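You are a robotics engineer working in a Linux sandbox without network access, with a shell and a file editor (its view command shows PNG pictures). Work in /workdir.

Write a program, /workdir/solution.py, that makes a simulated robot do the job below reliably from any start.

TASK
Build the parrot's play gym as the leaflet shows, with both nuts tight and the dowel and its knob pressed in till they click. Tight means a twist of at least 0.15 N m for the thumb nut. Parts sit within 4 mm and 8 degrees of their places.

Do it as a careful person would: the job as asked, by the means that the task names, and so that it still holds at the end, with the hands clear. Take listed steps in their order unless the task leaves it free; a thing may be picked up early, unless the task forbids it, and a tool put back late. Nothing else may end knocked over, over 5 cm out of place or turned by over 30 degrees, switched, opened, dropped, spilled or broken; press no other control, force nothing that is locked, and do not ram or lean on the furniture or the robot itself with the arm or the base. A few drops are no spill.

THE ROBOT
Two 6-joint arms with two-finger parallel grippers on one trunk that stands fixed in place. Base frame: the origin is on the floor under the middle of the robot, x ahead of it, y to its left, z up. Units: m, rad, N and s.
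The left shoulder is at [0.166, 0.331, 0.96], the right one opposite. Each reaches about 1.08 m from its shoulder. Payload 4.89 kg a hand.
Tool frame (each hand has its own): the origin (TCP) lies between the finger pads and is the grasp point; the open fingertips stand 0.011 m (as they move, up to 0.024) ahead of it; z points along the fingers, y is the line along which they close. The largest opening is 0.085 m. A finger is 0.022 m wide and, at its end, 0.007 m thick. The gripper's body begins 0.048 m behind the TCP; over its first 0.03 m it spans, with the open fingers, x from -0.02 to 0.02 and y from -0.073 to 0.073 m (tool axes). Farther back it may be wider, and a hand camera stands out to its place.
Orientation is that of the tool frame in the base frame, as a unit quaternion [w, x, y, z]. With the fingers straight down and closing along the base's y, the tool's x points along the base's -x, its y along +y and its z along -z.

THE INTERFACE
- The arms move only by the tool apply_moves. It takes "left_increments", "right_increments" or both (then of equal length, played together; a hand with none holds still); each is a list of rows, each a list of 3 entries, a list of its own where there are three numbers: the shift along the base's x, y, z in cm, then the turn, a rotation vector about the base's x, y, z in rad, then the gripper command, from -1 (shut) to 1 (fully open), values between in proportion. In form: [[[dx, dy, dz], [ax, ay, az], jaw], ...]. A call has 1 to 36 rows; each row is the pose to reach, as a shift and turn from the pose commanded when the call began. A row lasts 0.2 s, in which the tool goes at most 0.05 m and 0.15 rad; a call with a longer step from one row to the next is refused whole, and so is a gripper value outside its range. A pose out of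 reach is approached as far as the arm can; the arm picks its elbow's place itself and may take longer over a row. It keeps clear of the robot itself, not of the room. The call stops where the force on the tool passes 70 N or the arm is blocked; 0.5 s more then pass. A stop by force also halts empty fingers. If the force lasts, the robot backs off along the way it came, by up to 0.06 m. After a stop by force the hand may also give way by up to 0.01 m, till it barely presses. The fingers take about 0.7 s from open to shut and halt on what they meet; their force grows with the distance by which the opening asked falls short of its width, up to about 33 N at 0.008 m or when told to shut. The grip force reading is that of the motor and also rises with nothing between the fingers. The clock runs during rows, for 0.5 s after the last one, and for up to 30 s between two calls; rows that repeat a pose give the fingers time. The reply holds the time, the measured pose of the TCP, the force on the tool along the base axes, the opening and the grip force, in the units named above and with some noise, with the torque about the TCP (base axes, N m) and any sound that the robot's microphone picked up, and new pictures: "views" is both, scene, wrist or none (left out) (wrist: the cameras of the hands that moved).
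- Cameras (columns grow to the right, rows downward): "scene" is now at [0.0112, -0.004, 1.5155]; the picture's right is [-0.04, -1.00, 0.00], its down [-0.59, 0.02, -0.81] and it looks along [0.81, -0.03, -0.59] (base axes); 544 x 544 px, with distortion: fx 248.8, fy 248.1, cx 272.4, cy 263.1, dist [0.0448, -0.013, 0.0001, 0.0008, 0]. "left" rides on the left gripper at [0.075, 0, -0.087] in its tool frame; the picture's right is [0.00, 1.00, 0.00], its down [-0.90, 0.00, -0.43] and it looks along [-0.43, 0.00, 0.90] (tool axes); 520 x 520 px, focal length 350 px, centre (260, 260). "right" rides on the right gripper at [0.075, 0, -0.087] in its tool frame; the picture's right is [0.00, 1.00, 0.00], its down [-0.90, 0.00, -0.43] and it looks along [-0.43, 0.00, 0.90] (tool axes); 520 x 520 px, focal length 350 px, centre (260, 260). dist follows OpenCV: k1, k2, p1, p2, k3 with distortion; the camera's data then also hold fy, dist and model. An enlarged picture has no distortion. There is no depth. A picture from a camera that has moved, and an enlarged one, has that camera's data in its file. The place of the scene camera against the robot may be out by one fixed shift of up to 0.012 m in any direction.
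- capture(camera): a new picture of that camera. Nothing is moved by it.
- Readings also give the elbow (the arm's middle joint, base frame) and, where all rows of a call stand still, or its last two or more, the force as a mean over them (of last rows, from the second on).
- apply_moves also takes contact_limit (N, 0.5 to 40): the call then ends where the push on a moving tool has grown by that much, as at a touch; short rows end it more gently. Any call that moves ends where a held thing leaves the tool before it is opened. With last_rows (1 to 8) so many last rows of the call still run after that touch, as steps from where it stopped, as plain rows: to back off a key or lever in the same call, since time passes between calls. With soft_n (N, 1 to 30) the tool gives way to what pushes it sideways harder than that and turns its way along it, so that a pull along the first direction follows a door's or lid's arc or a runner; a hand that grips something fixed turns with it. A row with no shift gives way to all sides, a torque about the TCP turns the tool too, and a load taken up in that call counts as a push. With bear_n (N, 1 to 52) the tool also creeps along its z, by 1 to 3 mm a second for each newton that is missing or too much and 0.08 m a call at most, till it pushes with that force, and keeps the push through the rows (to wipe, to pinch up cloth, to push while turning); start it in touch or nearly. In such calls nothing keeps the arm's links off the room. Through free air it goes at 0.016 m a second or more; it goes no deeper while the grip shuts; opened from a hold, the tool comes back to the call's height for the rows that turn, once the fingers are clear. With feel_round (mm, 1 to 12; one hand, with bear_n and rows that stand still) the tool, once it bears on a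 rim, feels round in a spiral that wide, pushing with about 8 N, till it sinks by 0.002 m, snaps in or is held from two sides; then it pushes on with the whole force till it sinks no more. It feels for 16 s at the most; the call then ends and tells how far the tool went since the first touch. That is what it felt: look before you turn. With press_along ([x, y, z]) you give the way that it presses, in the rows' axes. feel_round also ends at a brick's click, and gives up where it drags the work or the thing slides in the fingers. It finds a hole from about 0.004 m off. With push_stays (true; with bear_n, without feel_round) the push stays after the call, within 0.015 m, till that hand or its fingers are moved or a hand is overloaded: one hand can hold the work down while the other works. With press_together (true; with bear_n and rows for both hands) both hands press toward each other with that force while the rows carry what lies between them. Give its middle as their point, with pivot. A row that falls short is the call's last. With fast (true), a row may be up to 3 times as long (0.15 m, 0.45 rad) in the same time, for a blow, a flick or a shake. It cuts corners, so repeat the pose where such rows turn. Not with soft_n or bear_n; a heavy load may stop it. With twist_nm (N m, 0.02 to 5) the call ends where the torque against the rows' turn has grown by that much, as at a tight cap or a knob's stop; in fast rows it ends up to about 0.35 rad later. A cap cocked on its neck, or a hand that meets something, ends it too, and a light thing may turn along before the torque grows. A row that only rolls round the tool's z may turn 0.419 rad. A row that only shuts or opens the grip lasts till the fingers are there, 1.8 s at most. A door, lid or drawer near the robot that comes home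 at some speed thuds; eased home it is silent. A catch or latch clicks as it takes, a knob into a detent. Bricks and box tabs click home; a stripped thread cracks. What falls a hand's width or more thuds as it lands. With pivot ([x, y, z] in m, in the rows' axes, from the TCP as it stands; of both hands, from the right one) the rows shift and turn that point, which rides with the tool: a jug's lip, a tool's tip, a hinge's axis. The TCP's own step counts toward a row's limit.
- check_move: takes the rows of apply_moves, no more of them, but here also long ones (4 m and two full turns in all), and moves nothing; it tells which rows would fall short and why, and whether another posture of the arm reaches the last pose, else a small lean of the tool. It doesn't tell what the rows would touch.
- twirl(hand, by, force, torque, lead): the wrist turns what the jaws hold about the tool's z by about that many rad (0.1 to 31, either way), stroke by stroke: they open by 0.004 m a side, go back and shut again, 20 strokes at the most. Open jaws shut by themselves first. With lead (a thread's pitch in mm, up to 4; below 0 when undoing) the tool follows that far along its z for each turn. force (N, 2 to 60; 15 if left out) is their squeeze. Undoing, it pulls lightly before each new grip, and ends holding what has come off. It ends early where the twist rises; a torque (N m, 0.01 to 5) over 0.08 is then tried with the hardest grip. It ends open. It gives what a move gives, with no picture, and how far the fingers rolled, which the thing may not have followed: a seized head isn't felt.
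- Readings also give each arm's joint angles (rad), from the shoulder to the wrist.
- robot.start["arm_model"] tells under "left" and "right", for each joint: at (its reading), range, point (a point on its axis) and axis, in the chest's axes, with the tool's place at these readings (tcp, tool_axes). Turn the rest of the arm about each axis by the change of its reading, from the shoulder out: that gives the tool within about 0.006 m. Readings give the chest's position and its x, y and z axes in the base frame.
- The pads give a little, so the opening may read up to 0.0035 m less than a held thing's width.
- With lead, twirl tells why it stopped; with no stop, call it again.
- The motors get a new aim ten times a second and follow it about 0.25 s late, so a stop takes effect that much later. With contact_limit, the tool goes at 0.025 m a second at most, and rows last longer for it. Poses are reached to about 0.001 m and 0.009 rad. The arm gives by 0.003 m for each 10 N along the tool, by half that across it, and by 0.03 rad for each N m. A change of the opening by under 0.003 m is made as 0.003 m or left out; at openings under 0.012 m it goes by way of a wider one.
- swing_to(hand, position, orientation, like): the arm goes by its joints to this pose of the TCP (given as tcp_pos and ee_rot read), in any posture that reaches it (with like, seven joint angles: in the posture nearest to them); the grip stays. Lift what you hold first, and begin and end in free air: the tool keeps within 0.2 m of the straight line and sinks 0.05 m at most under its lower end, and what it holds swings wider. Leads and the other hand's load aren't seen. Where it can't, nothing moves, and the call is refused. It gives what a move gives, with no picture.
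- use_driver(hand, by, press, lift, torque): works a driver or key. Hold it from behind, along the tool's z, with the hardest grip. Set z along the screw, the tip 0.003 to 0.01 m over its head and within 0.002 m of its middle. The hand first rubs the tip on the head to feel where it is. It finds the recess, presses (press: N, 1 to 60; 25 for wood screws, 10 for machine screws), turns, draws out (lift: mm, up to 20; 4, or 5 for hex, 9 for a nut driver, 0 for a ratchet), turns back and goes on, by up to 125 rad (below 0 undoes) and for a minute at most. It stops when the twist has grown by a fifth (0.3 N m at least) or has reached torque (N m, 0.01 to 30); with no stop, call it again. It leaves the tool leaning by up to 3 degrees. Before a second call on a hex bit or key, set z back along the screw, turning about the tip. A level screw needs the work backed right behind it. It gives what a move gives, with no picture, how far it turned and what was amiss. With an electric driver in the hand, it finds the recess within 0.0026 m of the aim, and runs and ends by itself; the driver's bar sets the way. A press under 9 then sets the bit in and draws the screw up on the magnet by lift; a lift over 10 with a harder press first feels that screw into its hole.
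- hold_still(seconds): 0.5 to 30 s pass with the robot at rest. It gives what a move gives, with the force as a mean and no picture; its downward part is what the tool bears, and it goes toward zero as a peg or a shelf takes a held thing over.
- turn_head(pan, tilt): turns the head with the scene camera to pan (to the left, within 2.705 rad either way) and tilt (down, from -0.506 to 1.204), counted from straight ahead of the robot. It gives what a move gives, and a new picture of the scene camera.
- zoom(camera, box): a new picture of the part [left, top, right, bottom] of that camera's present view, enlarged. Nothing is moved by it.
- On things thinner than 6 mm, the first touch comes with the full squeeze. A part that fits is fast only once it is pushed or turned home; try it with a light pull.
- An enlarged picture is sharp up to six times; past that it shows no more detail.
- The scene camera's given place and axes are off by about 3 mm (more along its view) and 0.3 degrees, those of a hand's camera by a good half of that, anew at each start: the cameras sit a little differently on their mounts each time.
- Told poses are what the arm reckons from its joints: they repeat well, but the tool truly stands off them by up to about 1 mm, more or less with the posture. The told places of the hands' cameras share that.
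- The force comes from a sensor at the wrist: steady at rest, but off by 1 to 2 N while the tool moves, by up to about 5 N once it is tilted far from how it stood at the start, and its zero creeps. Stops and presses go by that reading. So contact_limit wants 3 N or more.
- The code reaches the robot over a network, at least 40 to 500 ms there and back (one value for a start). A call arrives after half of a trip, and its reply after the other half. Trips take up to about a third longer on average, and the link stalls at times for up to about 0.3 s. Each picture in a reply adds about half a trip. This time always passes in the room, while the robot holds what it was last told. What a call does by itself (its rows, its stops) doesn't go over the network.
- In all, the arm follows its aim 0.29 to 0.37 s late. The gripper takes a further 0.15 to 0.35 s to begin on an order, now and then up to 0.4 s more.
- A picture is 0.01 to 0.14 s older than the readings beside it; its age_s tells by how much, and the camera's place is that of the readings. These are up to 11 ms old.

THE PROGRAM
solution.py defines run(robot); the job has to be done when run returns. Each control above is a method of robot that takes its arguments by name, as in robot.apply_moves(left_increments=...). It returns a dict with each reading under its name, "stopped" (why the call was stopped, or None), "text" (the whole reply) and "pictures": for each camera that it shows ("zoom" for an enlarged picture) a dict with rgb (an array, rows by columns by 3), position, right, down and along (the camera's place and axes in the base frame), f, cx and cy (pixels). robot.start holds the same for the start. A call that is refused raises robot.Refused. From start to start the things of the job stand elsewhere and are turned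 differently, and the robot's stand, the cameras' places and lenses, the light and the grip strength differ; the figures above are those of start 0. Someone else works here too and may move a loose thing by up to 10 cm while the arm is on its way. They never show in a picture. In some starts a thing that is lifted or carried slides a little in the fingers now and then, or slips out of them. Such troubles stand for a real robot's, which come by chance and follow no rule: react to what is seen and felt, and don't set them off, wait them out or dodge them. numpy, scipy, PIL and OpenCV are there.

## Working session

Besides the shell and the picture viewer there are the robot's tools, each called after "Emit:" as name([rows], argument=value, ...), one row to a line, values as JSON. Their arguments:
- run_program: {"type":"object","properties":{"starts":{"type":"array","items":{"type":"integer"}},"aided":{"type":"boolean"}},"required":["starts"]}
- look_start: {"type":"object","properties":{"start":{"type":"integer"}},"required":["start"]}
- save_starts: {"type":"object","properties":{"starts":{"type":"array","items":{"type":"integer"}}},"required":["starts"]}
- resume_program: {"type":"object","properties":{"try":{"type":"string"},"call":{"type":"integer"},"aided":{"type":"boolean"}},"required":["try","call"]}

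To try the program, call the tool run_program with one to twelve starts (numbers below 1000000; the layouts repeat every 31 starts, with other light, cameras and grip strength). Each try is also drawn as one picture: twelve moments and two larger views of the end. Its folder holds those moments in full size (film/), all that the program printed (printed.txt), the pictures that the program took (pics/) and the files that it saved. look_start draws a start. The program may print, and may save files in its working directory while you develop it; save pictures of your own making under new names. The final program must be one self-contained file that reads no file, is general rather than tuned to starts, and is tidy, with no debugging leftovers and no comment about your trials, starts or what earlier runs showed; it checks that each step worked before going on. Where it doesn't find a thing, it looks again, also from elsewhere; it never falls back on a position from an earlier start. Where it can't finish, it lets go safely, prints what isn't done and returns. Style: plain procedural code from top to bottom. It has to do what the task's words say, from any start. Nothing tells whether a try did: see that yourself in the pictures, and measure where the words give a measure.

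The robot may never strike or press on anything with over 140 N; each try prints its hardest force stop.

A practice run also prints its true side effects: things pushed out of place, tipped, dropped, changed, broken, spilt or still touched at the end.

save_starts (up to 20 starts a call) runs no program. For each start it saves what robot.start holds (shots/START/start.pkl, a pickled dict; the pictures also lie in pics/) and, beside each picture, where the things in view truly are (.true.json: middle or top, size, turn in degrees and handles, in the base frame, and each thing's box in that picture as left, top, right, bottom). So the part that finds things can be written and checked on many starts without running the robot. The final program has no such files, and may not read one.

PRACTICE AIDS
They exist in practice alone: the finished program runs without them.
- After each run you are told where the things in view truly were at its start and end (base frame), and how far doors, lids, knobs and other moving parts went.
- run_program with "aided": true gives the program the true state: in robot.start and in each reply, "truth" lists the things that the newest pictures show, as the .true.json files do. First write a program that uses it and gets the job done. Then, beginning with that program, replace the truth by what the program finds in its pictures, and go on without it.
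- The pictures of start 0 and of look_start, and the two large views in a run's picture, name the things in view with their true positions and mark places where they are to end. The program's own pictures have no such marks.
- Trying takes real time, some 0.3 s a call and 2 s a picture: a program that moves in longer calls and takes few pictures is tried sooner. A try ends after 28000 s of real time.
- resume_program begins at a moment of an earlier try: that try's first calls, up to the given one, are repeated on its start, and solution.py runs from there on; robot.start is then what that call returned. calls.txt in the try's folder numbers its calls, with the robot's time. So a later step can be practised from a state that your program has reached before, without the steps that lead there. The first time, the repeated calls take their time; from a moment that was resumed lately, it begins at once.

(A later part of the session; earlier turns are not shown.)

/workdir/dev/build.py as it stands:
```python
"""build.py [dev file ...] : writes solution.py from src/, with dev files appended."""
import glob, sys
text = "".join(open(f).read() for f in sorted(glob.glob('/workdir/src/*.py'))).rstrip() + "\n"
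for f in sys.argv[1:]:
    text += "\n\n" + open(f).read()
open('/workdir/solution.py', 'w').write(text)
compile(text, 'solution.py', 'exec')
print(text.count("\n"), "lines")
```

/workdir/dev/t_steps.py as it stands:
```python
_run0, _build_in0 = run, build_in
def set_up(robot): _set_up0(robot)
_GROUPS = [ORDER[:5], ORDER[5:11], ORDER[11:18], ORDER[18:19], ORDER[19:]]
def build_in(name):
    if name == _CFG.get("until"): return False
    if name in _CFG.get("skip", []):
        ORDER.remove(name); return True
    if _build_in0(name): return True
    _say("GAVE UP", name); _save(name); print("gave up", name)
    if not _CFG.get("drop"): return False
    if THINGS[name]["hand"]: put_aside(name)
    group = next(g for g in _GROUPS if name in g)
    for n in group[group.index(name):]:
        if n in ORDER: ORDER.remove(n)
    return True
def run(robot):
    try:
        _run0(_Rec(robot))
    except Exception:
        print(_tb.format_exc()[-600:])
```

```bash
cd /workdir; cat src/70_planning.py src/75_looking.py
```

```text
# ---------------------------------------------------------------- choosing grips

@functools.lru_cache(maxsize=None)
def grips(kind_name):
    """The ways to hold a kind of part: tool poses in the part's frame, their widths and their costs."""
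    shape, found = shapes()[kind_name], []
    aside = 2 if kind_name == "nut" else 7           # a nut's knurled rim creeps off the edge of a pad
    offsets = np.array(list(itertools.product((0, -aside, aside), [0], (3.5, 5, 7, 11, 17))))
    pad = box(np.arange(-10, 11, 2.5), (1, -1), -np.arange(1, 37, 2.5))
    for point, closing, width, extra in KINDS[kind_name]["pinches"]:
        down = unit(closing * closing[2] - Z)
        for angle in range(-180, 180, 10):
            start = frame(np.cross(closing, down), closing, down, np.array(point) * MM) @ spin(Y, angle)
            touch, bite = [depth_outside(shape, apply(start, (offsets[:, None] + pad * [1, y, 1]).reshape(-1, 3) * MM))
                           .min(1).reshape(len(offsets), -1) < 0 for y in (width / 2 - 0.4, width / 2 + 0.9)]
            for offset, touched in zip(offsets[~bite.any(1)], touch[~bite.any(1)]):
                if touched.sum() >= 4:
                    spread = np.sqrt(pad[touched][:, [0, 2]].var(0).sum())
                    found.append((start @ pose(offset * MM - Z * reach_of_tips(width * MM)), width * MM,
                                  extra + 4 / (spread + 0.5) + 0.03 * abs(offset[0]) + 1.5 / offset[2]))
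    return [np.array(column) for column in zip(*found)]


def grips_of(name):
    """The ways to hold a part; while it is held, only the one."""
    thing = THINGS[name]
    if thing["hand"] is None:
        return grips(thing["kind"])
    return inverse(thing["in_hand"])[None], np.array([thing["width"]]), np.zeros(1)


def pose_costs(hand, at, lift):
    """How awkward tool poses are, from which the tool must also rise by lift; inf where out of reach."""
    stance = posture(hand, at)
    stretch = np.maximum(stance["stretch"], posture(hand, shifted(at, Z * lift))["stretch"])
    tilt = np.degrees(np.arccos(np.clip(-at[..., 2, 2], -1, 1)))
    cost = ((tilt / 50) ** 2 + np.maximum(0, stretch - 0.775) / 0.04 + 0.15 * np.abs(stance["roll"])
            + 0.8 * np.maximum(0, at[..., 2, 0]))
    return np.where((stretch < MAX_STRETCH - 0.002) & (tilt < 76), cost, np.inf)


def foreseen(name):
    """All that stands about, and what will stand at its seat by the time that this part's turn comes."""
    earlier = [part for part in ORDER[:ORDER.index(name)] if not THINGS[part]["done"]]
    return solids([name]) + [(THINGS[part]["shape"], seat_pose(part), 0.0) for part in earlier]


def site(name, T, lift, others):
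    """A pose among other solids at which the part is to be taken or left, with a first cost of each grip and turn."""
    thing, (held, widths, _) = THINGS[name], grips_of(name)
    flips = KINDS[thing["kind"]]["flips"][:None if lean(T) > 45 or thing["hand"] else 1]
    at = np.vstack([T @ KINDS[thing["kind"]]["turns"] @ flip for flip in flips])[None] @ held[:, None]
    lowest = (at[..., 2, 3] + reach_of_tips(widths)[:, None] * at[..., 2, 2] - 0.011 * np.abs(at[..., 2, 0])
              - ((widths[:, None] + FINGER_GAP) / 2 + 0.007) * np.abs(at[..., 2, 1]))
    floor = apply(T, thing["shape"]["cloud"])[:, 2].min()
    if thing["kind"] in ("perch", "rung"):
        floor = level_under(at[..., :3, 3] + 0.02 * at[..., :3, 2])
    over_floor = (lowest - floor) / MM
    usable = (over_floor > 1.5) & (at[..., 2, 2] < -0.2)
    costs = {hand: np.full(usable.shape, np.inf) for hand in HANDS}
    for hand in [thing["hand"]] if thing["hand"] else HANDS:
        costs[hand][usable] = pose_costs(hand, at[usable], lift) + 0.5 * np.maximum(0, 2.5 - over_floor[usable])
    return dict(name=name, T=T, lift=lift, others=others, at=at, costs=costs, hovers={})


def way_out(hand, at, opening, part, others, spare=AMPLE_ROOM):
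    """A clear way for the open hand from the part: the pose where it ends and its clearance."""
    best = (None, 0.0)
    for way in (-at[:3, 2], unit(Z - at[:3, 2]), Z):
        least = spare
        for distance in np.arange(0.012, 0.2, 0.012):
            U = shifted(at, way * distance)
            least = hand_room(hand, U, opening, others, least) if in_reach(hand, U) else 0.0
            if least <= best[1] or min(room(shape, U, part, 2 * MM) for shape in hand_shapes(in_mm(opening))) < 2 * MM:
                break
            if distance > 0.03 and all(hand_room(hand, U, o, part + others, 0.01) >= 0.01 for o in (0.0, opening)):
                best = U, least
                break
        if best[1] >= spare:
            break
    return best


def access(hand, place, at, width):
    """For the tool pose at which a part is held at a site: where the empty hand hovers, and the least clearance."""
    opening, others = width + FINGER_GAP, place["others"]
    part = [(THINGS[place["name"]]["shape"], place["T"], 0.0)]
    if min(room(hand_shapes(in_mm(o))[1], at, part, 2 * MM) for o in (width, opening)) < 2 * MM:
        return None, 0.0
    spare = hand_room(hand, at, opening, others, AMPLE_ROOM)
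    for height in np.linspace(0, place["lift"], int(place["lift"] / 0.015) + 2):
        if spare > LEAST_ROOM:
            spare = hand_room(hand, shifted(at, Z * height), width, others, spare)
    return way_out(hand, at, opening, part, others, spare) if spare > LEAST_ROOM else (None, 0.0)


def check_site(place, hand, grip, turn):
    """Add to a first cost what the lack of room makes of it."""
    hover, spare = access(hand, place, place["at"][grip, turn], grips_of(place["name"])[1][grip])
    place["hovers"][hand, grip, turn] = hover
    place["costs"][hand][grip, turn] += (AMPLE_ROOM - spare) / (3 * MM) if spare > LEAST_ROOM else np.inf


def totals(source, target):
    own = grips_of(source["name"])[2]
    return np.array([own + source["costs"][hand].min(1) + target["costs"][hand].min(1) for hand in HANDS])


def choose_grip(source, target, patience=8000):
    """The best hand and grip to bring the part from one site to the other, or None."""
    _, widths, own = grips_of(source["name"])
    total, best = totals(source, target), None
    for count in range(patience):
        side, grip = np.unravel_index(total.argmin(), total.shape)
        if total[side, grip] >= (best["cost"] - 0.01 * count if best else np.inf):
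            break
        hand = HANDS[side]
        keys = [(hand, grip, place["costs"][hand][grip].argmin()) for place in (source, target)]
        unchecked = [(place, key) for place, key in zip((source, target), keys) if key not in place["hovers"]]
        if unchecked:
            check_site(unchecked[-1][0], *unchecked[-1][1])
            total[side, grip] = own[grip] + source["costs"][hand][grip].min() + target["costs"][hand][grip].min()
        else:
            best = dict(hand=hand, cost=total[side, grip], width=widths[grip], source=source, target=target,
                        hover=source["hovers"][keys[0]], take=source["at"][keys[0][1:]],
                        leave=target["at"][keys[1][1:]])
    return best


def free_spots(name, others, count):
    """Roomy places on the table or on the bare base, where both hands can get at a part."""
    spots = box(np.arange(0.6, 0.95, 0.025), np.arange(-0.35, 0.36, 0.025), [0])
    spots[:, 2] = level_under(spots)
    spare = np.array([cv2.pointPolygonTest(JOB["table outline"], tuple(spot[:2]), True) - 0.03 for spot in spots])
    for shape, T, _ in others:
        rim = cv2.convexHull(apply(T, shape["cloud"])[:, :2].astype(np.float32))
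        apart = np.array([-cv2.pointPolygonTest(rim, tuple(spot[:2]), True) for spot in spots])
        spare = np.minimum(spare, np.abs(apart) if shape is shapes()["base"] else apart)
    base = THINGS["base"]
    if THINGS[name]["shape"]["size"] < 0.05:
        holes = apply(base["T"], base["shape"]["points"][base["shape"]["owner"] < 0])
        spare = np.minimum(spare, np.linalg.norm(spots[:, None, :2] - holes[:, :2], axis=2).min(1) + 0.005)
    spare[np.linalg.norm(apply(inverse(base["T"]), spots)[:, None, :2] / MM - CUP_HOLES, axis=2).min(1) < 25] = 0
    far = np.hypot(spots[:, 0] - 0.06, np.abs(spots[:, 1]) + 0.42)
    worth, chosen = np.where(spare > 0.022, np.minimum(spare, 0.045) - 0.12 * far, -np.inf), []
    while len(chosen) < count and worth.max() > -np.inf:
        chosen.append(spots[worth.argmax()])
        worth[np.linalg.norm(spots - chosen[-1], axis=1) < 0.06] = -np.inf
    return chosen


def rest_sites(name):
    """Sites at which the part can be laid down for a while."""
    thing, others = THINGS[name], foreseen(name)
    if name == "perch":
        for y in (-0.02, 0.01, -0.06):
            T = THINGS["base"]["T"] @ pose((-0.07, y, BASE_TOP * MM)) @ spin(Z, 90)
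            if room(thing["shape"], shifted(T, Z * 0.006), others, 0.005) >= 0.005:
                yield site(name, T, LIFT_OFF, others)
    ways = resting(thing)[1:] if thing["kind"] in ("post", "dowel") else [
        way for way in resting(thing, thing["kind"] == "side") if lean(way[0]) < lean(thing["T"]) + 45]
    for spot, (rest, period) in itertools.product(free_spots(name, others, 6), ways):
        for yaw in np.arange(0, period or 1, 30):
            T = pose(spot) @ spin(Z, yaw) @ rest
            feet = apply(T, thing["shape"]["cloud"])
            steady = (level_under(feet) == spot[2]).all() and all(on_table(p, 0.03) for p in feet[::1 + len(feet) // 40])
            if steady and room(thing["shape"], shifted(T, Z * 0.008), others, 0.007) >= 0.007:
                yield site(name, T, LIFT_OFF, others)


def seat_pose(name, height=0.0):
    """Where the part belongs, raised by a height, going by how the base and its mates truly stand."""
    thing, base = THINGS[name], THINGS["base"]["T"]
    T = base @ shifted(thing["seat"], Z * height)
    mates = [THINGS[mate] for mate in thing["mates"]]
    if not mates or not all(mate["done"] for mate in mates):
        return T
    anchors = [(thing["seat"][0, 3], mate["seat"][1, 3], thing["seat"][2, 3] + height) for mate in mates]
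    found = np.array([apply(mate["T"] @ inverse(mate["seat"]), anchor) for mate, anchor in zip(mates, anchors)])
    yaw = np.degrees(np.arctan2(*(found[0] - found[-1])[1::-1])) - 90 if len(mates) > 1 else heading(T)
    return pose([*found.mean(0)[:2], T[2, 3]]) @ spin(Z, yaw)


def plan_detour(name, source, seat, best=None):
    """A plan that lays the part down where a better grip can be had, if that beats the best so far."""
    bounds = [(totals(source, rest).min() + totals(rest, seat).min(), rest) for rest in rest_sites(name)]
    for bound, rest in sorted(bounds, key=lambda pair: pair[0])[:25]:
        if bound >= (best["cost"] - (not best["final"]) if best else np.inf):
            break
        first = choose_grip(source, rest, 800)
        second = first and choose_grip(rest, seat, 800)
        if second and (best is None or first["cost"] + second["cost"] < best["cost"]):
            best = dict(first, final=False, cost=first["cost"] + second["cost"])
    return best


def plan_shift(name, source=None):
    """A plan that lays the part down in the open and as near to upright as can be, to go on from there."""
    def bound(rest):
        return totals(source or rest, rest).min() + lean(rest["T"]) / 15

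    plans = (choose_grip(source or rest, rest, 800) for rest in sorted(rest_sites(name), key=bound)[:25])
    return next((dict(plan, final=False) for plan in plans if plan), None)


def seat_site(name):
    """The part's seat as a site; a nut's grip has to leave the arm a good swing clockwise."""
    seat = site(name, seat_pose(name), THINGS[name]["entry"] + HOVER, foreseen(name))
    for costs in seat["costs"].values() if THINGS[name]["kind"] == "nut" else ():
        ahead = np.cumprod([np.roll(costs < np.inf, k, axis=1) for k in range(8)], axis=0).sum(0)
        costs[:] = np.where(ahead > 3, costs + 0.25 * (8 - ahead), np.inf)
    return seat


def source_site(name, others):
    thing = THINGS[name]
    return site(name, thing["T"], thing["entry"] + HOVER if thing["on"] else LIFT_OFF, others)


def plan_move(name, others, straight=True):
    """How to fetch the part from among these solids to its seat, or else to a place from where that can be done."""
    source, seat = source_site(name, others), seat_site(name)
    best = choose_grip(source, seat) if straight else None
    best = best and dict(best, final=True)
    if best is None or best["cost"] > AWKWARD:
        best = plan_detour(name, source, seat, best)
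    return best


def plan_early(name):
    """A plan to bring the part nearer now, if the parts that go in before it would stand in the way; else None."""
    later = plan_move(name, foreseen(name))
    if later and later["cost"] < AWKWARD:
        return None
    now = plan_move(name, solids([name]), straight=False)
    return now if now and (later is None or now["cost"] + 2 < later["cost"]) else None


# ---------------------------------------------------------------- looking again

def sight(view, name):
    """Measure a thing anew about where it is believed to stand; False if it isn't there."""
    thing = THINGS[name]
    moves = MOVES[:2] if len(KINDS[thing["kind"]]["turns"]) == ROUND and lean(thing["T"]) % 179 < 5 else FLAT_MOVES
    starts = search(thing["shape"], [thing["T"]], view, moves, (0.006, 0.006, 0.003), MM, solids([name]))
    T, score = likeliest([likeness(name, T, view, moves) for T in [thing["T"]] + starts])
    if score < FOUND or farthest(thing["shape"], T, thing["T"]) > 0.004 and score < SURE:
        return False
    if thing["on"] == "rack":
        settle("rack", shifted(THINGS["rack"]["T"], (T - thing["T"])[:3, 3]))
    thing["T"] = T
    return True


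def vantage(hand, points, unlike):
    """Tool poses from which the hand's camera has the points in sight, and not along the line unlike; best first."""
    others, found, target = solids(), [], (points.min(0) + points.max(0)) / 2
    distance = 0.2 + 0.7 * np.linalg.norm(points - target, axis=1).max()
    for yaw, pitch, farther in itertools.product(range(-180, 180, 30), (-45, -25, 0, 20, 45), (0, 0.1)):
        T = viewpoint(hand, target, distance + farther, yaw, pitch)
        view = lens(hand, T)
        cost = pose_costs(hand, T, 0.0) + abs(pitch + 25) / 25 + 10 * farther
        if cost < np.inf and unit(target - view["T"][:3, 3]) @ unlike < 0.85:
            found.append((cost + 12 * (1 - in_sight(view, points[::1 + len(points) // 40], others).mean()), T))
    return (T for _, T in sorted(found, key=lambda pair: pair[0])
            if hand_room(hand, T, FULL_OPENING, others, 0.025) >= 0.025)


def look_at(points, unlike=0 * Z):
    """A hand's picture of some points, or None if neither hand can get one."""
    for hand in sorted(HANDS, key=lambda hand: (hand == "left") != (points[:, 1].mean() > 0)):
        for T in itertools.islice(vantage(hand, points, unlike), 3) if held_by(hand) is None else ():
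            park(other(hand))
            if route(hand, T):
                travel(hand, T)
                return look(hand, points, 0.06)
    return None


def look_round():
    """The head's pictures of the table with both arms out of the way, marked where they differ from the kept ones."""
    for hand in HANDS:
        park(hand)
    tiles = list(table_tiles())
    for view, before in zip(tiles, JOB["tiles"]):
        change = np.log((blurred(view, 1)[0] + 6) / (blurred(before, 1)[0] + 6))
        changed = (np.abs(change - np.median(change, (0, 1))).max(2) > 0.09).astype(np.uint8)
        changed = cv2.morphologyEx(changed, cv2.MORPH_OPEN, np.ones((2, 2)))
        view["changed"] = cv2.morphologyEx(changed, cv2.MORPH_CLOSE, np.ones((13, 13))) > 0
    return tiles


def hidden_places(name):
    """Places on the table to search from above: first the last known one, then what the head can't see."""
    low, high = JOB["table outline"].min(0) + 0.05, JOB["table outline"].max(0) - 0.05
    spots = box(np.arange(low[0], min(high[0], 1.16), 0.02), np.arange(low[1], high[1], 0.02), [0])
    spots[:, 2] = level_under(spots) + 0.012
    others = solids([name])
    spots = spots[[all(near_depth(shape, T, spot[None], MM) > 0 for shape, T, _ in others) for spot in spots]]
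    worth = np.where(in_sight(lens("scene"), spots, others), 0.03, 1.0)
    if THINGS[name]["last"] is not None:
        worth *= 1 + 20 * np.exp(-np.linalg.norm(spots[:, :2] - THINGS[name]["last"][:2, 3], axis=1) / 0.08)
    near = np.linalg.norm(spots[:, None, :2] - spots[:, :2], axis=2) < 0.11
    for _ in range(14):
        best = (near @ worth).argmax()
        yield spots[near[best]]
        worth[near[best]] *= 0.01


def usual_places(name):
    """Where a lost part may be without lying loose: where it was, at its seat or in the rack."""
    thing = THINGS[name]
    if thing["last"] is None:
        return []
    period = KINDS[thing["kind"]]["rests"][0][1] if "dowel" in thing["mates"] else 0
    return ([thing["last"]] + [seat_pose(name, thing["stop"]) @ spin(Z, yaw) for yaw in np.arange(0, period or 1, 15)]
            + ([rack_pose(name)] if name in RACK_PLACES else []))


def confirm(name, guesses, first):
    """Check poses found in one view against a second view; the two together tell how high and how tipped it lies."""
    shape, others = THINGS[name]["shape"], solids([name])
    middle = apply(guesses[0], shape["middle"])
    ray = unit(middle - first["T"][:3, 3])
    second = look_at(apply(guesses[0], shape["skin"]), ray)
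    if second is None:
        return None, 0.0

    def fit(T, moves):
        T = refine(shape, T, [first, second], moves, others, reaches=(5, 3, 2, 1.2, 0.7))[0]
        scores = [likeness(name, T, view, MOVES, [0.3 * MM] * 3 + [0.002] * 3)[1] for view in (first, second)]
        sunk = apply(T, shape["cloud"])[:, 2].min() < JOB["table"] - 0.003
        return T, 0.0 if sunk else np.sqrt(np.prod(scores)) + 0.07 * (moves is FLAT_MOVES)

    fits = [fit(T, FLAT_MOVES) for T in guesses]
    for T in guesses:
        length = T[:3, (shape["high"] - shape["low"]).argmax()]
        across = unit(np.cross(ray, length))
        tipped = [turned(turned(T, length * roll, middle), across * tip, middle)
                  for tip in np.arange(-0.7, 0.7, 0.005 / shape["size"]) for roll in (0, -0.35, 0.35)]
        shifts, spans = np.c_[[ray, length, across], np.zeros((3, 3))], (0.06, 0.2 * shape["size"], 0.003)
        fits += [fit(U, MOVES) for U in search(shape, tipped, second, shifts, spans, 2 * MM, others, 4)]
    return likeliest(fits)


def locate(name, tiles):
    """Search for a part in the head's pictures, then from above with the hands' cameras; False if it isn't found."""
    thing = THINGS[name]
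    thing.update(last=thing["last"] if thing["T"] is None else thing["T"], T=None, on=None, done=False, doubt=False,
                 sought=True)
    middle = thing["shape"]["middle"]
    for views in itertools.chain([tiles], ([look_at(place)] for place in hidden_places(name))):
        finds = [(*fit, view) for view in views if view
                 for fit in find_in(view, name) + [likeness(name, T, view) for T in usual_places(name)]]
        finds = sorted((find for find in finds if find[1] > 0.5 * FOUND), key=lambda find: -find[1])
        for _ in range(3):
            if not finds:
                break
            best, _, view = finds[0]
            close = [np.linalg.norm(apply(T, middle) - apply(best, middle)) < 0.04 for T, _, _ in finds]
            T, score = confirm(name, [find[0] for find, near in zip(finds, close) if near and find[2] is view][:3], view)
            if score > FOUND + 0.1:
                in_rack = name in RACK_PLACES and farthest(thing["shape"], T, rack_pose(name)) < 0.008
                thing.update(T=T, sought=False, on="rack" if in_rack else "base" if over_seat(name, T) else None)
                return True
            finds = [find for find, near in zip(finds, close) if not near]
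    return False


def locate_board(name):
    """Find the base or the rack again, with all that stands on it."""
    board, riders = THINGS[name], [thing for thing in THINGS.values() if thing["on"] == name]
    places = [inverse(board["T"]) @ thing["T"] for thing in riders]
    before = board["T"]
    for thing in riders + [board]:
        thing["T"] = None
    try:
        board["shape"] = loaded_rack() if name == "rack" else board["shape"]
        find_board(name, look("scene", box((0.5, 1.4), (-0.8, 0.8), [JOB["table"]])))
    finally:
        board.update(shape=shapes()[name], doubt=False, T=before if board["T"] is None else board["T"])
        for thing, place in zip(riders, places):
            thing["T"] = board["T"] @ place


def take_stock():
    """Look round, and find anew whatever is missing, in doubt or no longer where it was; returns the pictures."""
    tiles = look_round()
    for name in [*BOARDS, *ORDER]:
        thing = THINGS[name]
        if thing["T"] is None or thing["hand"] or thing["doubt"] and name not in BOARDS:
            continue
        view, pixels = max(((view, outline(thing["shape"], thing["T"], view, solids([name]))["pixels"]) for view in tiles),
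                           key=lambda pair: len(pair[1]))
        if thing["doubt"] or len(pixels) > 15 and view["changed"][tuple(pixels.astype(int).T[::-1])].mean() > 0.3:
            T, score = likeness(name, thing["T"], view)
            thing["doubt"] |= score < (SURE if name in BOARDS else FOUND) or farthest(thing["shape"], T, thing["T"]) > 0.004
        if thing["doubt"] and name in BOARDS:
            locate_board(name)
    for name in ORDER:
        thing = THINGS[name]
        if thing["doubt"] and thing["done"]:
            view = look_at(apply(thing["T"], thing["shape"]["skin"]))
            thing.update(done=view is None or inspect(view, name), doubt=False)
        if thing["doubt"] or thing["T"] is None and not thing["sought"]:
            locate(name, tiles)
    return tiles


# ---------------------------------------------------------------- measuring at the seat

def fit_in_hand(view, name):
    """See how the part sits between the pads: as it was taken, slid down, or swung round as well."""
    thing, others = THINGS[name], solids()
    start, closing = view["tool"] @ thing["in_hand"], view["tool"][:3, 1]
    up = unit(Z - closing * closing[2])
    moves = np.kron(np.eye(2), [np.cross(closing, up), up, closing])[[0, 1, 5, 2, 3, 4]]

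    def best_fit(guesses, trust, doubt):
        fits = [refine(thing["shape"], T, [view], moves, others, trust) for T in guesses]
        return likeliest([(start, 0.0)] + [(T, share * count / (count + 5) - doubt) for T, share, count in fits])

    lowered = [shifted(start, -up * drop) for drop in np.arange(0.002, 0.032, 0.0025)]
    fits = [best_fit([start], (1.2 * MM, 0.2 * MM, 0.003, 0.7 * MM, 0.003, 0.003), 0.0),
            best_fit(lowered, (0.5 * MM, 2 * MM, 0.002, 0.7 * MM, 0.003, 0.003), 0.06)]
    if likeliest(fits)[1] < 0.83:
        swung = [turned(T, closing * angle, view["tool"][:3, 3])
                 for T in [start] + lowered[1::3] for angle in np.radians(np.arange(-45, 46, 3))]
        fits.append(best_fit(search(thing["shape"], swung, view, moves[:2], (0.006, 0.004), MM, others, 8),
                             (4 * MM, 4 * MM, 0.05, 0.7 * MM, 0.02, 0.02), 0.17))
    T = likeliest(fits)[0]
    thing.update(T=T, in_hand=inverse(view["tool"]) @ T)


def fit_base(view, held=()):
    """Measure the base anew if enough of it is in the view; False if it isn't where it was."""
    base, others = THINGS["base"], solids(["base"]) + list(held)
    starts = [base["T"]] + search(base["shape"], [base["T"]], view, FLAT_MOVES, (0.009, 0.009, 0.004), 1.5 * MM, others)
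    fits = [refine(base["shape"], T, [view], FLAT_MOVES, others, (3 * MM, 3 * MM, 0.01), (4, 2.5, 1.5, 0.8, 0.5))
            for T in starts]
    T, share, count = max(fits, key=lambda fit: fit[1] + 0.05 * (fit is fits[0]))
    if count >= 60 and share > 0.5:
        settle("base", T)
    base["doubt"] = count >= 60 and share <= 0.5
    return not base["doubt"]


def fit_mate(view, name, held=()):
    """Measure how a built-in part stands and leans across the line of sight."""
    thing = THINGS[name]
    foot = thing["T"][:3, 3]
    across = unit(np.cross(Z, foot - view["T"][:3, 3]))
    axis = np.cross(across, Z)
    moves = np.array([[*np.cross(foot - apply(thing["T"], thing["shape"]["middle"]), axis), *axis], [*across, 0, 0, 0]])
    T, share, count = refine(thing["shape"], thing["T"], [view], moves, solids([name]) + list(held), (0.008, 0.6 * MM),
                             (3, 1.5, 1, 0.7, 0.5))
    if count >= 20 and share > 0.35:
        thing["T"] = T


def over_seat(name, T):
    """Whether the part, at this pose, is at its seat or on the way into it."""
    offset = (T - seat_pose(name))[:3, 3]
    return lean(T) < 10 and np.linalg.norm(offset[:2]) < 0.005 and offset[2] < THINGS[name]["entry"] + 0.004


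def inspect(view, name):
    """Measure how a part sits at its seat; True if it is home, False if it is askew or isn't there."""
    thing = THINGS[name]
    fit_base(view)
    seat, trust = seat_pose(name), (0.7 * MM, 0.7 * MM, 2 * MM, 0.02, 0.02, 0.03)
    fits = [likeness(name, shifted(seat, Z * height), view, MOVES, trust)
            for height in np.arange(0, thing["entry"] + 0.006, 0.003)]
    T, score = max(fits, key=lambda fit: fit[1] + 0.05 * (fit is fits[0]))
    if score < FOUND:
        thing.update(last=seat, T=None, on=None)
        return False
    home = abs(T[2, 3] - seat[2, 3]) < 2.8 * MM and np.linalg.norm(turn_between(T, seat)) < np.radians(6)
    thing.update(T=seat if home else T, on="base")
    return home
```

```bash
cd /workdir; cat src/80_handling.py src/85_fitting.py src/90_job.py
```

```text
# ---------------------------------------------------------------- taking and placing

def feel_along(hand, poses, limit):
    """Run through poses until the tool meets something; True if it did."""
    return play(hand, poses, contact_limit=limit) is not None


def take(name, plan):
    """Pick the part up; False if it lies otherwise than was planned for."""
    hand, thing, source = plan["hand"], THINGS[name], plan["source"]
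    JOB["jaw"][hand] = min(plan["width"] + FINGER_GAP, JOB["jaw"][hand])
    travel(hand, plan["hover"])
    if not sight(look(hand), name):
        thing["doubt"] = THINGS[thing["on"] or name]["doubt"] = True
        raise Mishap(f"the {name} is not where it was")
    change = thing["T"] @ inverse(source["T"])
    at, hover = change @ plan["take"], change @ plan["hover"]
    if gap_between(at, plan["take"]) > 0.04:
        if not in_reach(hand, at) or access(hand, dict(source, T=thing["T"], others=solids([name])), at, plan["width"])[0] is None:
            return False
    JOB["jaw"][hand] = plan["width"] + FINGER_GAP
    glide(hand, line(tool(hand), hover) + [hover] * 2)
    if not feel_along(hand, line(hover, at, 0.005) + [at], 7):
        set_jaw(hand, 0.0)
    width = float(reading(hand, "opening"))
    if JOB["jaw"][hand] == 0 and -0.004 < width - plan["width"] < 0.002:
        thing.update(hand=hand, width=width,
                     in_hand=inverse(tool(hand)) @ at @ inverse(plan["leave"]) @ plan["target"]["T"])
        if not feel_along(hand, line(at, shifted(at, Z * source["lift"]), 0.004), 18):
            thing["on"] = None
            return True
    thing.update(hand=None, doubt=True)
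    set_jaw(hand, plan["width"] + FINGER_GAP)
    go_straight(hand, hover)
    raise Mishap(f"the fingers did not get the {name} up")


def size_up(hand, name, built_in):
    """Measure the held part, and what it is to go onto, in one picture."""
    thing, view = THINGS[name], look(hand)
    fit_in_hand(view, name)
    held = [(thing["shape"], thing["T"], MM)]
    if built_in and not fit_base(view, held):
        raise Mishap("the base is not where it was")
    for mate in thing["mates"] if built_in else ():
        fit_mate(view, mate, held)


def line_up(hand, name, goal, height, built_in):
    """Carry the part to a height over its goal, with a look on the way in case it has slid down."""
    thing = THINGS[name]
    travel(hand, drawn_in(hand, goal(height + SLIDE) @ inverse(thing["in_hand"])))
    size_up(hand, name, built_in)
    for _ in range(3):
        T = goal(height) @ inverse(thing["in_hand"])
        if not in_reach(hand, shifted(T, -0.003 * T[:3, 2])):
            raise Mishap(f"the {name} has shifted too far in the fingers")
        over = shifted(T, Z * max(0.0, tool(hand)[2, 3] - T[2, 3]) / 2)
        if feel_along(hand, line(tool(hand), over, 0.005) + line(over, T, 0.005) + [T], 6):
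            go_straight(hand, shifted(tool(hand), Z * 0.015))
        size_up(hand, name, built_in)
        if farthest(thing["shape"], goal(height), thing["T"]) < 2 * MM:
            return
    raise Mishap(f"the {name} cannot be lined up")


def lower(hand, name, goal, top, entry, limit):
    """Lower the part towards its goal until it meets something; returns how far it stays short."""
    thing, heights, height = THINGS[name], [top, top], top
    while height > -4 * MM:
        height -= 1.3 * MM if height < 6 * MM or -5 * MM < height - entry < 3 * MM else 3.5 * MM
        heights.append(height)
    feel_along(hand, [goal(height) @ inverse(thing["in_hand"]) for height in heights], limit)
    return thing["T"][2, 3] - goal(0.0)[2, 3]


def let_go(hand, name):
    """Open the fingers and draw the hand away from the part."""
    thing = THINGS[name]
    thing.update(hand=None, last=thing["T"])
    opening = thing["width"] + FINGER_GAP
    set_jaw(hand, opening)
    away = way_out(hand, tool(hand), opening, [(thing["shape"], thing["T"], 0.0)], solids([name]))[0]
    go_straight(hand, shifted(tool(hand), -0.05 * tool(hand)[:3, 2]) if away is None else away, 0.012)


def lay_down(name, T):
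    """Put the held part down at a resting pose."""
    thing, hand = THINGS[name], THINGS[name]["hand"]

    def goal(height):
        return shifted(T, Z * height)

    line_up(hand, name, goal, HOVER, False)
    lower(hand, name, goal, HOVER, 0.0, 3.5)
    let_go(hand, name)
    thing["T"] = T


def regard_as(name, plan):
    """Of the held part's like turns, go by the one that the plan has chosen."""
    THINGS[name]["in_hand"] = inverse(plan["leave"]) @ plan["target"]["T"]
    check_hold(plan["hand"])


def put_aside(name):
    """Lay the held part down wherever its grip allows."""
    plan = plan_shift(name)
    if plan is None:
        raise Mishap(f"there is no place to lay the {name} down")
    regard_as(name, plan)
    lay_down(name, plan["target"]["T"])


# ---------------------------------------------------------------- building in

def short_of_seat(name):
    return THINGS[name]["T"][2, 3] - seat_pose(name)[2, 3]


def bear_down(hand, force, **options):
    """Push straight down with this force."""
    play(hand, [JOB["aim"][hand]] * 7, bear_n=force, press_along=[0, 0, -1], **options)


def ease_off(hand):
    """Take the push off again: the arm's aim has crept on beyond the tool while it pushed."""
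    for _ in range(5):
        push = reading(hand, "wrist_force")[2] - JOB["free force"][hand]
        if push > 14:
            bear_down(hand, 6)
        elif push > 2:
            play(hand, [shifted(JOB["aim"][hand], Z * push * 0.5 * MM)] * 2)
    JOB["aim"][hand] = tool(hand)


def press_home(hand, forces):
    """Push down ever harder until a click is heard."""
    for force in forces:
        if not JOB["clicked"]:
            bear_down(hand, force)
    ease_off(hand)


def press_top(name):
    """Press on the part's top with the shut fingertips, held as upright as the reach allows."""
    thing, others = THINGS[name], solids([name, *THINGS[name]["mates"]])
    top = apply(thing["T"], thing["shape"]["high"] * Z)
    ways = [(hand, pointing(top, yaw, pitch) @ pose(-Z * reach_of_tips(0.0)))
            for hand in HANDS for yaw in range(-180, 180, 15) for pitch in range(0, 35, 4)]
    for hand, T in sorted(ways, key=lambda way: pose_costs(*way, 0.02) + 40 * way[1][2, 2]):
        if pose_costs(hand, T, 0.02) < np.inf and hand_room(hand, shifted(T, -0.012 * Z), 0.0, others, 0.004) >= 0.004:
            set_jaw(hand, 0.0)
            travel(hand, shifted(T, 0.02 * Z))
            feel_along(hand, line(tool(hand), shifted(T, -0.01 * Z), 0.002), 5)
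            press_home(hand, (25, 40, 52))
            go_straight(hand, shifted(T, 0.02 * Z))
            return


def swing_limits(hand, name, T, opening):
    """How far (rad) the tool can swing about the nut's axis from the pose T, clockwise and back."""
    others, axis, limits = solids([name]), seat_pose(name)[:3, 3], []
    for way in (-1, 1):
        angle = 0.0
        while angle < 2.0:
            U = turned(T, way * (angle + 0.06) * Z, axis)
            if posture(hand, U)["stretch"] > MAX_STRETCH - 0.008 or hand_room(hand, U, opening, others, 2 * MM) < LEAST_ROOM:
                break
            angle += 0.06
        limits.append(way * angle)
    return limits


def arc(T, axis, start, end, step=0.12):
    return [turned(T, angle * Z, axis) for angle in np.linspace(start, end, int(abs(end - start) / step) + 2)[1:]]


def tighten(hand, name):
    """Run the held nut down its stud, stroke by stroke, until it bears a twist; False if it never does."""
    thing, opening = THINGS[name], THINGS[name]["width"] + FINGER_GAP
    axis, T = seat_pose(name)[:3, 3], tool(hand)
    grip = shifted(T, -Z * max(0.0, short_of_seat(name) - 2 * MM))
    end, start = swing_limits(hand, name, grip, opening)
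    angle, turns = 0.0, 0.0
    for _ in range(int(10 * 2 * np.pi / (start - end)) if start - end > 0.3 else 0):
        stopped = play(hand, arc(T, axis, angle, end), twist_nm=NUT_TWIST)
        reached = turn_between(T, tool(hand))[2]
        if stopped:
            reached -= 0.1
            play(hand, arc(T, axis, reached + 0.1, reached, 0.03) + [turned(T, reached * Z, axis)] * 2)
        twist = reading(hand, "wrist_torque")[2]
        turns += (angle - reached) / (2 * np.pi)
        thing.update(hand=None, T=seat_pose(name, max(0.0, thing["stop"] - turns * MM)))
        set_jaw(hand, opening)
        if stopped and twist - reading(hand, "wrist_torque")[2] > NUT_TWIST - 0.03:
            return True
        T, angle = grip, start
        glide(hand, arc(T, axis, reached, start))
        set_jaw(hand, 0.0)
        thing.update(hand=hand, in_hand=inverse(tool(hand)) @ thing["T"])
        check_hold(hand)
    return False


def thread_on(hand, name):
    """Find the dowel's tip with the held part's bore, trying round about if need be; False if it isn't found."""
    thing = THINGS[name]
    heights = thing["entry"] - np.arange(-3 * MM, min(12 * MM, thing["entry"] - thing["stop"]), 1.3 * MM)
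    for offset in [0 * X, *lathe([(3 * MM, 0)], 6)]:
        poses = [shifted(seat_pose(name, height), offset) @ inverse(thing["in_hand"]) for height in heights]
        if feel_along(hand, line(tool(hand), poses[0], 0.003) + poses, 5):
            bear_down(hand, 8)
            ease_off(hand)
        if short_of_seat(name) < thing["entry"] - 4 * MM:
            return True
        go_straight(hand, shifted(tool(hand), Z * 0.005))
    return False


def work_in(hand, name):
    """Lower the lined-up part to its seat, feeling for the way in if it is held up; False if it stays out."""
    thing = THINGS[name]
    enough, top, threaded = thing["stop"] + 1.5 * MM, thing["entry"] + HOVER, "dowel" in thing["mates"]
    if threaded:
        if not thread_on(hand, name):
            return False
        top = short_of_seat(name)
    lower(hand, name, functools.partial(seat_pose, name), top, thing["entry"], 5)
    if short_of_seat(name) > enough:
        bear_down(hand, 10)
    if short_of_seat(name) > enough and not threaded:
        bear_down(hand, 12, feel_round=4)
    ease_off(hand)
    return short_of_seat(name) < max(enough, thing["entry"] - 5 * MM)


def press_dowel(hand):
    """Press the held dowel home; hard only if the fingers have room to slide down to its collar."""
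    thing, T = THINGS["dowel"], tool(hand)
    fingertips = apply(T, hand_shapes(in_mm(thing["width"]))[0]["cloud"])[:, 2].min()
    low = shifted(T, Z * (seat_pose("dowel")[2, 3] + 0.004 - fingertips))
    backed = in_reach(hand, low) and hand_room(hand, low, thing["width"], solids(), LEAST_ROOM) >= LEAST_ROOM
    press_home(hand, (18, 30, 42, 52) if backed else (16,))


def insert(name):
    """Bring the held part to its seat."""
    thing, hand = THINGS[name], THINGS[name]["hand"]
    JOB["clicked"] = False
    line_up(hand, name, functools.partial(seat_pose, name), thing["entry"] + HOVER, True)
    if not work_in(hand, name):
        out = shifted(tool(hand), Z * max(0.0, thing["entry"] + HOVER - short_of_seat(name)))
        if not feel_along(hand, line(tool(hand), out, 0.004), 18):
            raise Mishap(f"the {name} does not go in")


def make_fast(name):
    """Tighten or press home the part that is at its seat, if it is of that kind, and let go of it."""
    thing, hand = THINGS[name], THINGS[name]["hand"]
    if thing["kind"] == "nut":
        if hand is None:
            thing["T"], seat = seat_pose(name, max(0.0, short_of_seat(name))), dict(seat_site(name), lift=0.0)
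            plan = choose_grip(seat, seat)
            if not (plan and take(name, plan)):
                raise Mishap(f"there is no grip for turning the {name}")
            hand = plan["hand"]
        thing["fast"] = tighten(hand, name)
    if hand:
        if thing["kind"] == "dowel":
            press_dowel(hand)
        thing.update(T=seat_pose(name, max(0.0, short_of_seat(name))), on="base")
        let_go(hand, name)
    if thing["kind"] in ("dowel", "knob"):
        if not JOB["clicked"]:
            press_top(name)
        thing["fast"] = JOB["clicked"]


# ---------------------------------------------------------------- the job

def fetch(name):
    """Pick the part up with a grip that takes it to its seat, or else bring it nearer to that; True if it is held."""
    if THINGS[name]["T"] is None:
        THINGS[name]["sought"] = False
        raise Mishap(f"the {name} is nowhere to be seen")
    plan = plan_move(name, solids([name])) or plan_shift(name, source_site(name, solids([name])))
    if plan is None:
        raise Mishap(f"there is no grip for the {name}")
    if take(name, plan) and not plan["final"]:
        lay_down(name, plan["target"]["T"])
    return THINGS[name]["hand"] is not None


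def seated(name):
    """Whether the part is in its seat, and wants no more than to be made fast."""
    thing = THINGS[name]
    return (thing["on"] == "base" and short_of_seat(name) < thing["stop"] + 0.0028
            and (thing["stop"] > 0 or np.linalg.norm(turn_between(thing["T"], seat_pose(name))) < np.radians(6)))


def advance(name, mishaps):
    """Bring the part one stage nearer to being built in; True once it is seen to be."""
    thing = THINGS[name]
    if thing["hand"]:
        seat = seat_site(name)
        plan = mishaps % 2 and choose_grip(seat, seat)
        if not plan:
            put_aside(name)
            return False
        regard_as(name, plan)
    elif not seated(name) and not fetch(name):
        return False
    if thing["hand"]:
        insert(name)
    if thing["hand"] or not thing["fast"]:
        make_fast(name)
    at_hand = [hand for hand in HANDS if gap_between(tool(hand), PARKED[hand]) > 0.5]
    if not (at_hand and inspect(look(at_hand[0]), name)):
        view = look_at(apply(seat_pose(name), thing["shape"]["skin"]))
        if not (view and inspect(view, name)):
            thing["fast"] = False
            raise Mishap(f"the {name} is not at home in its seat")
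    if thing["stop"] > 0 and not thing["fast"]:
        raise Mishap(f"the {name} is not fast")
    return True


def fetch_early(name):
    """Bring a loose part nearer if the growing gym would bar the way to it."""
    thing = THINGS[name]
    for _ in range(5):
        try:
            if thing["hand"]:
                put_aside(name)
            plan = not thing["on"] and thing["T"] is not None and plan_early(name)
            if not plan:
                return
            if take(name, plan):
                lay_down(name, plan["target"]["T"])
                return
        except Mishap as mishap:
            print(mishap)
            take_stock()


def build_in(name):
    """Keep at a part until it is built in; False if mishaps keep that from it."""
    mishaps = 0
    for _ in range(16):
        try:
            if advance(name, mishaps):
                THINGS[name]["done"] = True
                return True
        except Mishap as mishap:
            print(mishap)
            mishaps += 1
            if mishaps > 7:
                break
            take_stock()
    return False


def build():
    survey()
    for name in ORDER:
        fetch_early(name)
    for _ in range(len(ORDER) + 8):
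        JOB["tiles"] = take_stock()
        undone = [name for name in ORDER if not THINGS[name]["done"]]
        if not undone or not build_in(undone[0]):
            return


def clear_away():
    """Lay down what is still held and take the hands out of the way."""
    for hand in HANDS:
        if held_by(hand):
            put_aside(held_by(hand))
        park(hand)


def run(robot):
    set_up(robot)
    for stage in (build, clear_away):
        try:
            stage()
        except (Mishap, robot.Refused) as trouble:
            print(trouble)
    undone = [name for name in ORDER if not THINGS[name]["done"]]
    print("Not built in: " + ", ".join(undone) if undone else "The play gym is built.")
```

```bash
cd /workdir; echo '{}' > dev/cfg.json; python dev/build.py dev/rec.py dev/trace.py dev/t_steps.py; cat dev/tr.sh; cat dev/rec.py; cat dev/dry.py
```

```text
2264 lines
#!/bin/bash
# tr.sh run start [from-pattern] : trace in short
cut -c1-190 runs/$1_start$2/trace.txt | grep -v -e "take True" -e "== checkpoint" -e "sank and bears" | awk -v p="${3:-.}" '$0~p{f=1} f'
import pickle as _pk, time as _tm, traceback as _tb, os as _os
np.set_printoptions(precision=4, suppress=True, linewidth=170)
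class _Rec:
    """Records every call so that a try can be replayed offline."""
    def __init__(self, robot):
        self._r = robot; self.start = robot.start; self.Refused = robot.Refused; self.n = 0
        self._f = None if type(robot).__name__ == "Replay" else open("log.pkl", "wb")
        self._put(("start", {}, robot.start))
    def _put(self, item):
        if self._f:
            a, k, r = item
            if isinstance(r, dict) and r.get("pictures"):
                r = dict(r, pictures={c: dict(p, rgb=cv2.imencode(".png", p["rgb"])[1].tobytes()) for c, p in r["pictures"].items()})
            _pk.dump((a, k, r), self._f); self._f.flush()
    def __getattr__(self, action):
        def f(**k):
            try:
                r = getattr(self._r, action)(**k)
            except self.Refused as e:
                self._put((action, k, "REFUSED " + str(e))); raise
            self.n += 1
            self._put((action, k, r)); return r
        return f
def _p(T):
    return "None" if T is None else "(%.1f %.1f %.1f y%.1f l%.1f)" % (*(T[:3, 3] * 1000), heading(T), lean(T))
"""Kinematic dry run of the planner on true layouts."""
import sys,time,pickle; sys.path.insert(0,'dev')
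from replay import *
from truth import truth
g=source('dev/rec.py'); globals().update(g); _p=g['_p']
NM={'play gym base':'base','long perch':'perch','blue chew block':'blue block','red chew block':'red block','purple chew block':'purple hexagon','orange chew wheel':'orange wheel','yellow chew wheel':'yellow wheel'}
def put_tool(hand,T):
    q=Rotation.from_matrix(T[:3,:3]).as_quat()
    JOB['reading'][hand+'_tcp_pos']=T[:3,3]; JOB['reading'][hand+'_ee_rot']=q[[3,0,1,2]]
def layout(s):
    class R: start=pickle.load(open(f'shots/{s%31}/start.pkl','rb'))
    set_up(R)
    for h in HANDS: put_tool(h,PARKED[h])
    tr=truth(s); cups=['back cup','front cup']; nuts=['left nut','right nut']
    for t in tr:
        n=NM.get(t['name'],t['name'])
        if n=='feed cup': n=cups.pop(0) if cups else None
        if n and 'nut' in n: n=nuts.pop(0) if nuts else None
        if n in THINGS and n!='dowel':
            sh=THINGS[n]['shape']; THINGS[n]['T']=pose([*t['centre'][:2],0.74-sh['low'][2]])@spin(Z,t['yaw']+90)
    posts=sorted([t for t in tr if t['name']=='perch post'],key=lambda t:t['centre'][0])
    yaw=np.degrees(np.arctan2(*(np.array(posts[1]['centre'])-posts[0]['centre'])[1::-1]))
    R_=pose([*posts[0]['centre'][:2],0.74])@spin(Z,yaw)@pose([0.035,-0.068,0])
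    THINGS['rack'].update(T=R_,shape=shapes()['rack'])
    for n,p in RACK_PLACES.items(): THINGS[n].update(T=R_@pose(np.array([*p,RACK_TOP])*MM),on='rack')
    JOB['table outline']=np.array([(0.575,-0.62),(1.33,-0.62),(1.33,0.64),(0.575,0.64)],np.float32); JOB['right end']=-0.77
    b=THINGS['base']['T']
    add_thing('leaflet','leaflet','white',make_shape([slab([(-6,0),(-6,8),(150,275),(260,275),(260,0)],(-218,218),[0,2,1])],spacing=50,mesh=15))
    THINGS['leaflet']['T'],JOB['table outline']=pickle.load(open('dev/leaf.pkl','rb'))[s]; JOB['right end']=JOB['table outline'][:,1].min()-0.15
    rng=np.random.default_rng(s)
    for n,t in THINGS.items():
        while t['T'] is None:
            T=pose([rng.uniform(0.66,1.05),rng.uniform(-0.45,-0.1),0.74-t['shape']['low'][2]])
            if room(t['shape'],T,solids(),0.016)>=0.016 and level_under(T[:3,3])<0.741: t['T']=T
    a,b=THINGS['left nut'],THINGS['right nut']
    if a['T'][1,3]<b['T'][1,3]: a['T'],b['T']=b['T'],a['T']
def desc(hand,T):
    f=T[:3,2]; return "t%.0f a%.0f %s s%.3f"%(np.degrees(np.arccos(min(1,-f[2]))),np.degrees(np.arctan2(f[1],f[0])),'over' if T[2,0]>0.05 else 'undr',posture(hand,T)['stretch'])
if __name__=='__main__':
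  verbose='-v' in sys.argv
  for s in [int(a) for a in sys.argv[1:] if a!='-v']:
    layout(s); out=[]; t00=time.time()
    for name in ORDER:
        if not THINGS[name]['on']:
            t0=time.time(); p=plan_early(name)
            if p:
                out.append('EARLY %s %.1f %s'%(name,p['cost'],_p(p['target']['T']))); THINGS[name]['T']=p['target']['T']
    out.append('%.0fs'%(time.time()-t00))
    for name,*_ in leaflet_steps():
        th=THINGS[name]
        for k in range(3):
            t0=time.time()
            p=plan_move(name,solids([name]))
            if p is None: out.append('FAIL '+name); break
            p['T']=p['target']['T']
            if verbose: print(f"{name:18s} {p['hand']:5s} cost {p['cost']:.1f} {desc(p['hand'],p['take'])} -> {desc(p['hand'],p['leave'])} {'' if p['final'] else 'STAGE '+_p(p['T'])} grip {(inverse(p['T'])@p['leave'])[:3,3]*1000//1} {time.time()-t0:.1f}s")
            if not p['final']: out.append('stage %s %.1f'%(name,p['cost']))
            elif p['cost']>6.5: out.append('%s %.1f'%(name,p['cost']))
            th.update(T=p['T'],on=None)
            if p['final']: break
        th.update(T=seat_pose(name),on='base',done=True)
    print(s,_p(THINGS['base']['T']),'%.0fs'%(time.time()-t00),out,flush=True)
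```

Emit:
run_program(starts=[4,9], aided=true)

```text
start 4: the program ran to its end; ended at 508 s after 132 calls; force stops 0; side effects: none; picture: runs/019_start4/film.png
truly, at the start (base frame, m): play gym base middle [0.861, 0.086, 0.752], turned -81.0 degrees; perch post middle [0.861, 0.464, 0.841], turned -100.0 degrees; perch post middle [0.935, 0.451, 0.841], turned -100.0 degrees; long perch middle [0.692, 0.164, 0.749], turned -89.0 degrees; ladder side middle [0.886, 0.403, 0.814], turned -100.0 degrees; ladder side middle [0.877, 0.349, 0.814], turned -100.0 degrees; red rung middle [0.645, 0.376, 0.749], turned -96.0 degrees; yellow rung middle [0.745, 0.383, 0.749], turned -81.0 degrees; green rung middle [0.719, 0.491, 0.749], turned 6.0 degrees; blue rung middle [0.744, 0.581, 0.749], turned 165.0 degrees; blue chew block middle [0.846, -0.129, 0.749], turned 1.0 degrees; orange chew wheel middle [0.648, -0.305, 0.748], turned 78.0 degrees; purple chew block middle [0.764, -0.402, 0.749], turned -16.0 degrees; yellow chew wheel middle [0.662, -0.123, 0.748], turned -123.0 degrees; red chew block middle [1.089, -0.324, 0.749], turned -42.0 degrees; feed cup middle [1.063, -0.133, 0.758], turned 20.0 degrees
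truly, at the end (base frame, m): play gym base middle [0.86, 0.086, 0.752], turned -81.0 degrees; perch post middle [0.948, -0.037, 0.845], turned -81.0 degrees; perch post middle [0.907, 0.23, 0.845], turned -81.0 degrees; long perch middle [0.928, 0.097, 0.924], turned -81.0 degrees; ladder side middle [0.886, 0.403, 0.814], turned -100.0 degrees; ladder side middle [0.877, 0.349, 0.814], turned -100.0 degrees; red rung middle [0.645, 0.376, 0.749], turned -96.0 degrees; yellow rung middle [0.745, 0.383, 0.749], turned -81.0 degrees; green rung middle [0.719, 0.491, 0.749], turned 6.0 degrees; blue rung middle [0.744, 0.581, 0.749], turned 165.0 degrees; blue chew block middle [0.846, -0.129, 0.749], turned 1.0 degrees; orange chew wheel middle [0.648, -0.305, 0.748], turned 78.0 degrees; purple chew block middle [0.764, -0.402, 0.749], turned -16.0 degrees; yellow chew wheel middle [0.662, -0.123, 0.748], turned -123.0 degrees; red chew block middle [1.089, -0.324, 0.749], turned -42.0 degrees; feed cup middle [1.063, -0.133, 0.758], turned 20.0 degrees
there is no grip for the left nut
there is no grip for the left nut
there is no grip for the left nut
there is no grip for the left nut
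there is no grip for the left nut
there is no grip for the left nut
there is no grip for the left nut
there is no grip for the left nut
gave up left nut
Not built in: left nut, right nut, left ladder side, right ladder side, red rung, yellow rung, green rung, blue rung, dowel, blue block, orange wheel, purple hexagon, yellow wheel, red block, green knob, back cup, front cup

start 9: the program ran to its end; ended at 176 s after 69 calls; force stops 0; side effects: none; picture: runs/019_start9/film.png
truly, at the start (base frame, m): play gym base middle [0.904, 0.083, 0.752], turned -89.0 degrees; perch post middle [0.869, 0.503, 0.841], turned -92.0 degrees; perch post middle [0.944, 0.5, 0.841], turned -92.0 degrees; long perch middle [0.717, 0.104, 0.749], turned -91.0 degrees; ladder side middle [0.901, 0.446, 0.814], turned -92.0 degrees; ladder side middle [0.899, 0.392, 0.814], turned -92.0 degrees; red rung middle [0.7, 0.321, 0.749], turned -11.0 degrees; yellow rung middle [0.674, 0.439, 0.749], turned 150.0 degrees; green rung middle [0.763, 0.413, 0.749], turned -80.0 degrees; blue rung middle [0.71, 0.596, 0.749], turned 125.0 degrees; blue chew block middle [0.637, 0.103, 0.749], turned 164.0 degrees; orange chew wheel middle [0.805, -0.237, 0.748], turned 91.0 degrees; purple chew block middle [0.762, -0.313, 0.749], turned -133.0 degrees; yellow chew wheel middle [0.979, -0.162, 0.748], turned -151.0 degrees; red chew block middle [0.658, -0.024, 0.749], turned -141.0 degrees; feed cup middle [1.074, -0.173, 0.758], turned -14.0 degrees
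truly, at the end (base frame, m): play gym base middle [0.904, 0.083, 0.752], turned -89.0 degrees; perch post middle [0.869, 0.503, 0.841], turned -92.0 degrees; perch post middle [0.944, 0.5, 0.841], turned -92.0 degrees; long perch middle [0.717, 0.104, 0.749], turned -91.0 degrees; ladder side middle [0.901, 0.446, 0.814], turned -92.0 degrees; ladder side middle [0.899, 0.392, 0.814], turned -92.0 degrees; red rung middle [0.7, 0.321, 0.749], turned -11.0 degrees; yellow rung middle [0.674, 0.439, 0.749], turned 150.0 degrees; green rung middle [0.763, 0.413, 0.749], turned -80.0 degrees; blue rung middle [0.71, 0.596, 0.749], turned 125.0 degrees; blue chew block middle [0.637, 0.103, 0.749], turned 164.0 degrees; orange chew wheel middle [0.805, -0.237, 0.748], turned 91.0 degrees; purple chew block middle [0.762, -0.313, 0.749], turned -133.0 degrees; yellow chew wheel middle [0.979, -0.162, 0.748], turned -151.0 degrees; red chew block middle [0.658, -0.024, 0.749], turned -141.0 degrees; feed cup middle [1.074, -0.173, 0.758], turned -14.0 degrees
the hands' cameras do not make out the base
Not built in: right post, left post, perch, left nut, right nut, left ladder side, right ladder side, red rung, yellow rung, green rung, blue rung, dowel, blue block, orange wheel, purple hexagon, yellow wheel, red block, green knob, back cup, front cup
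```

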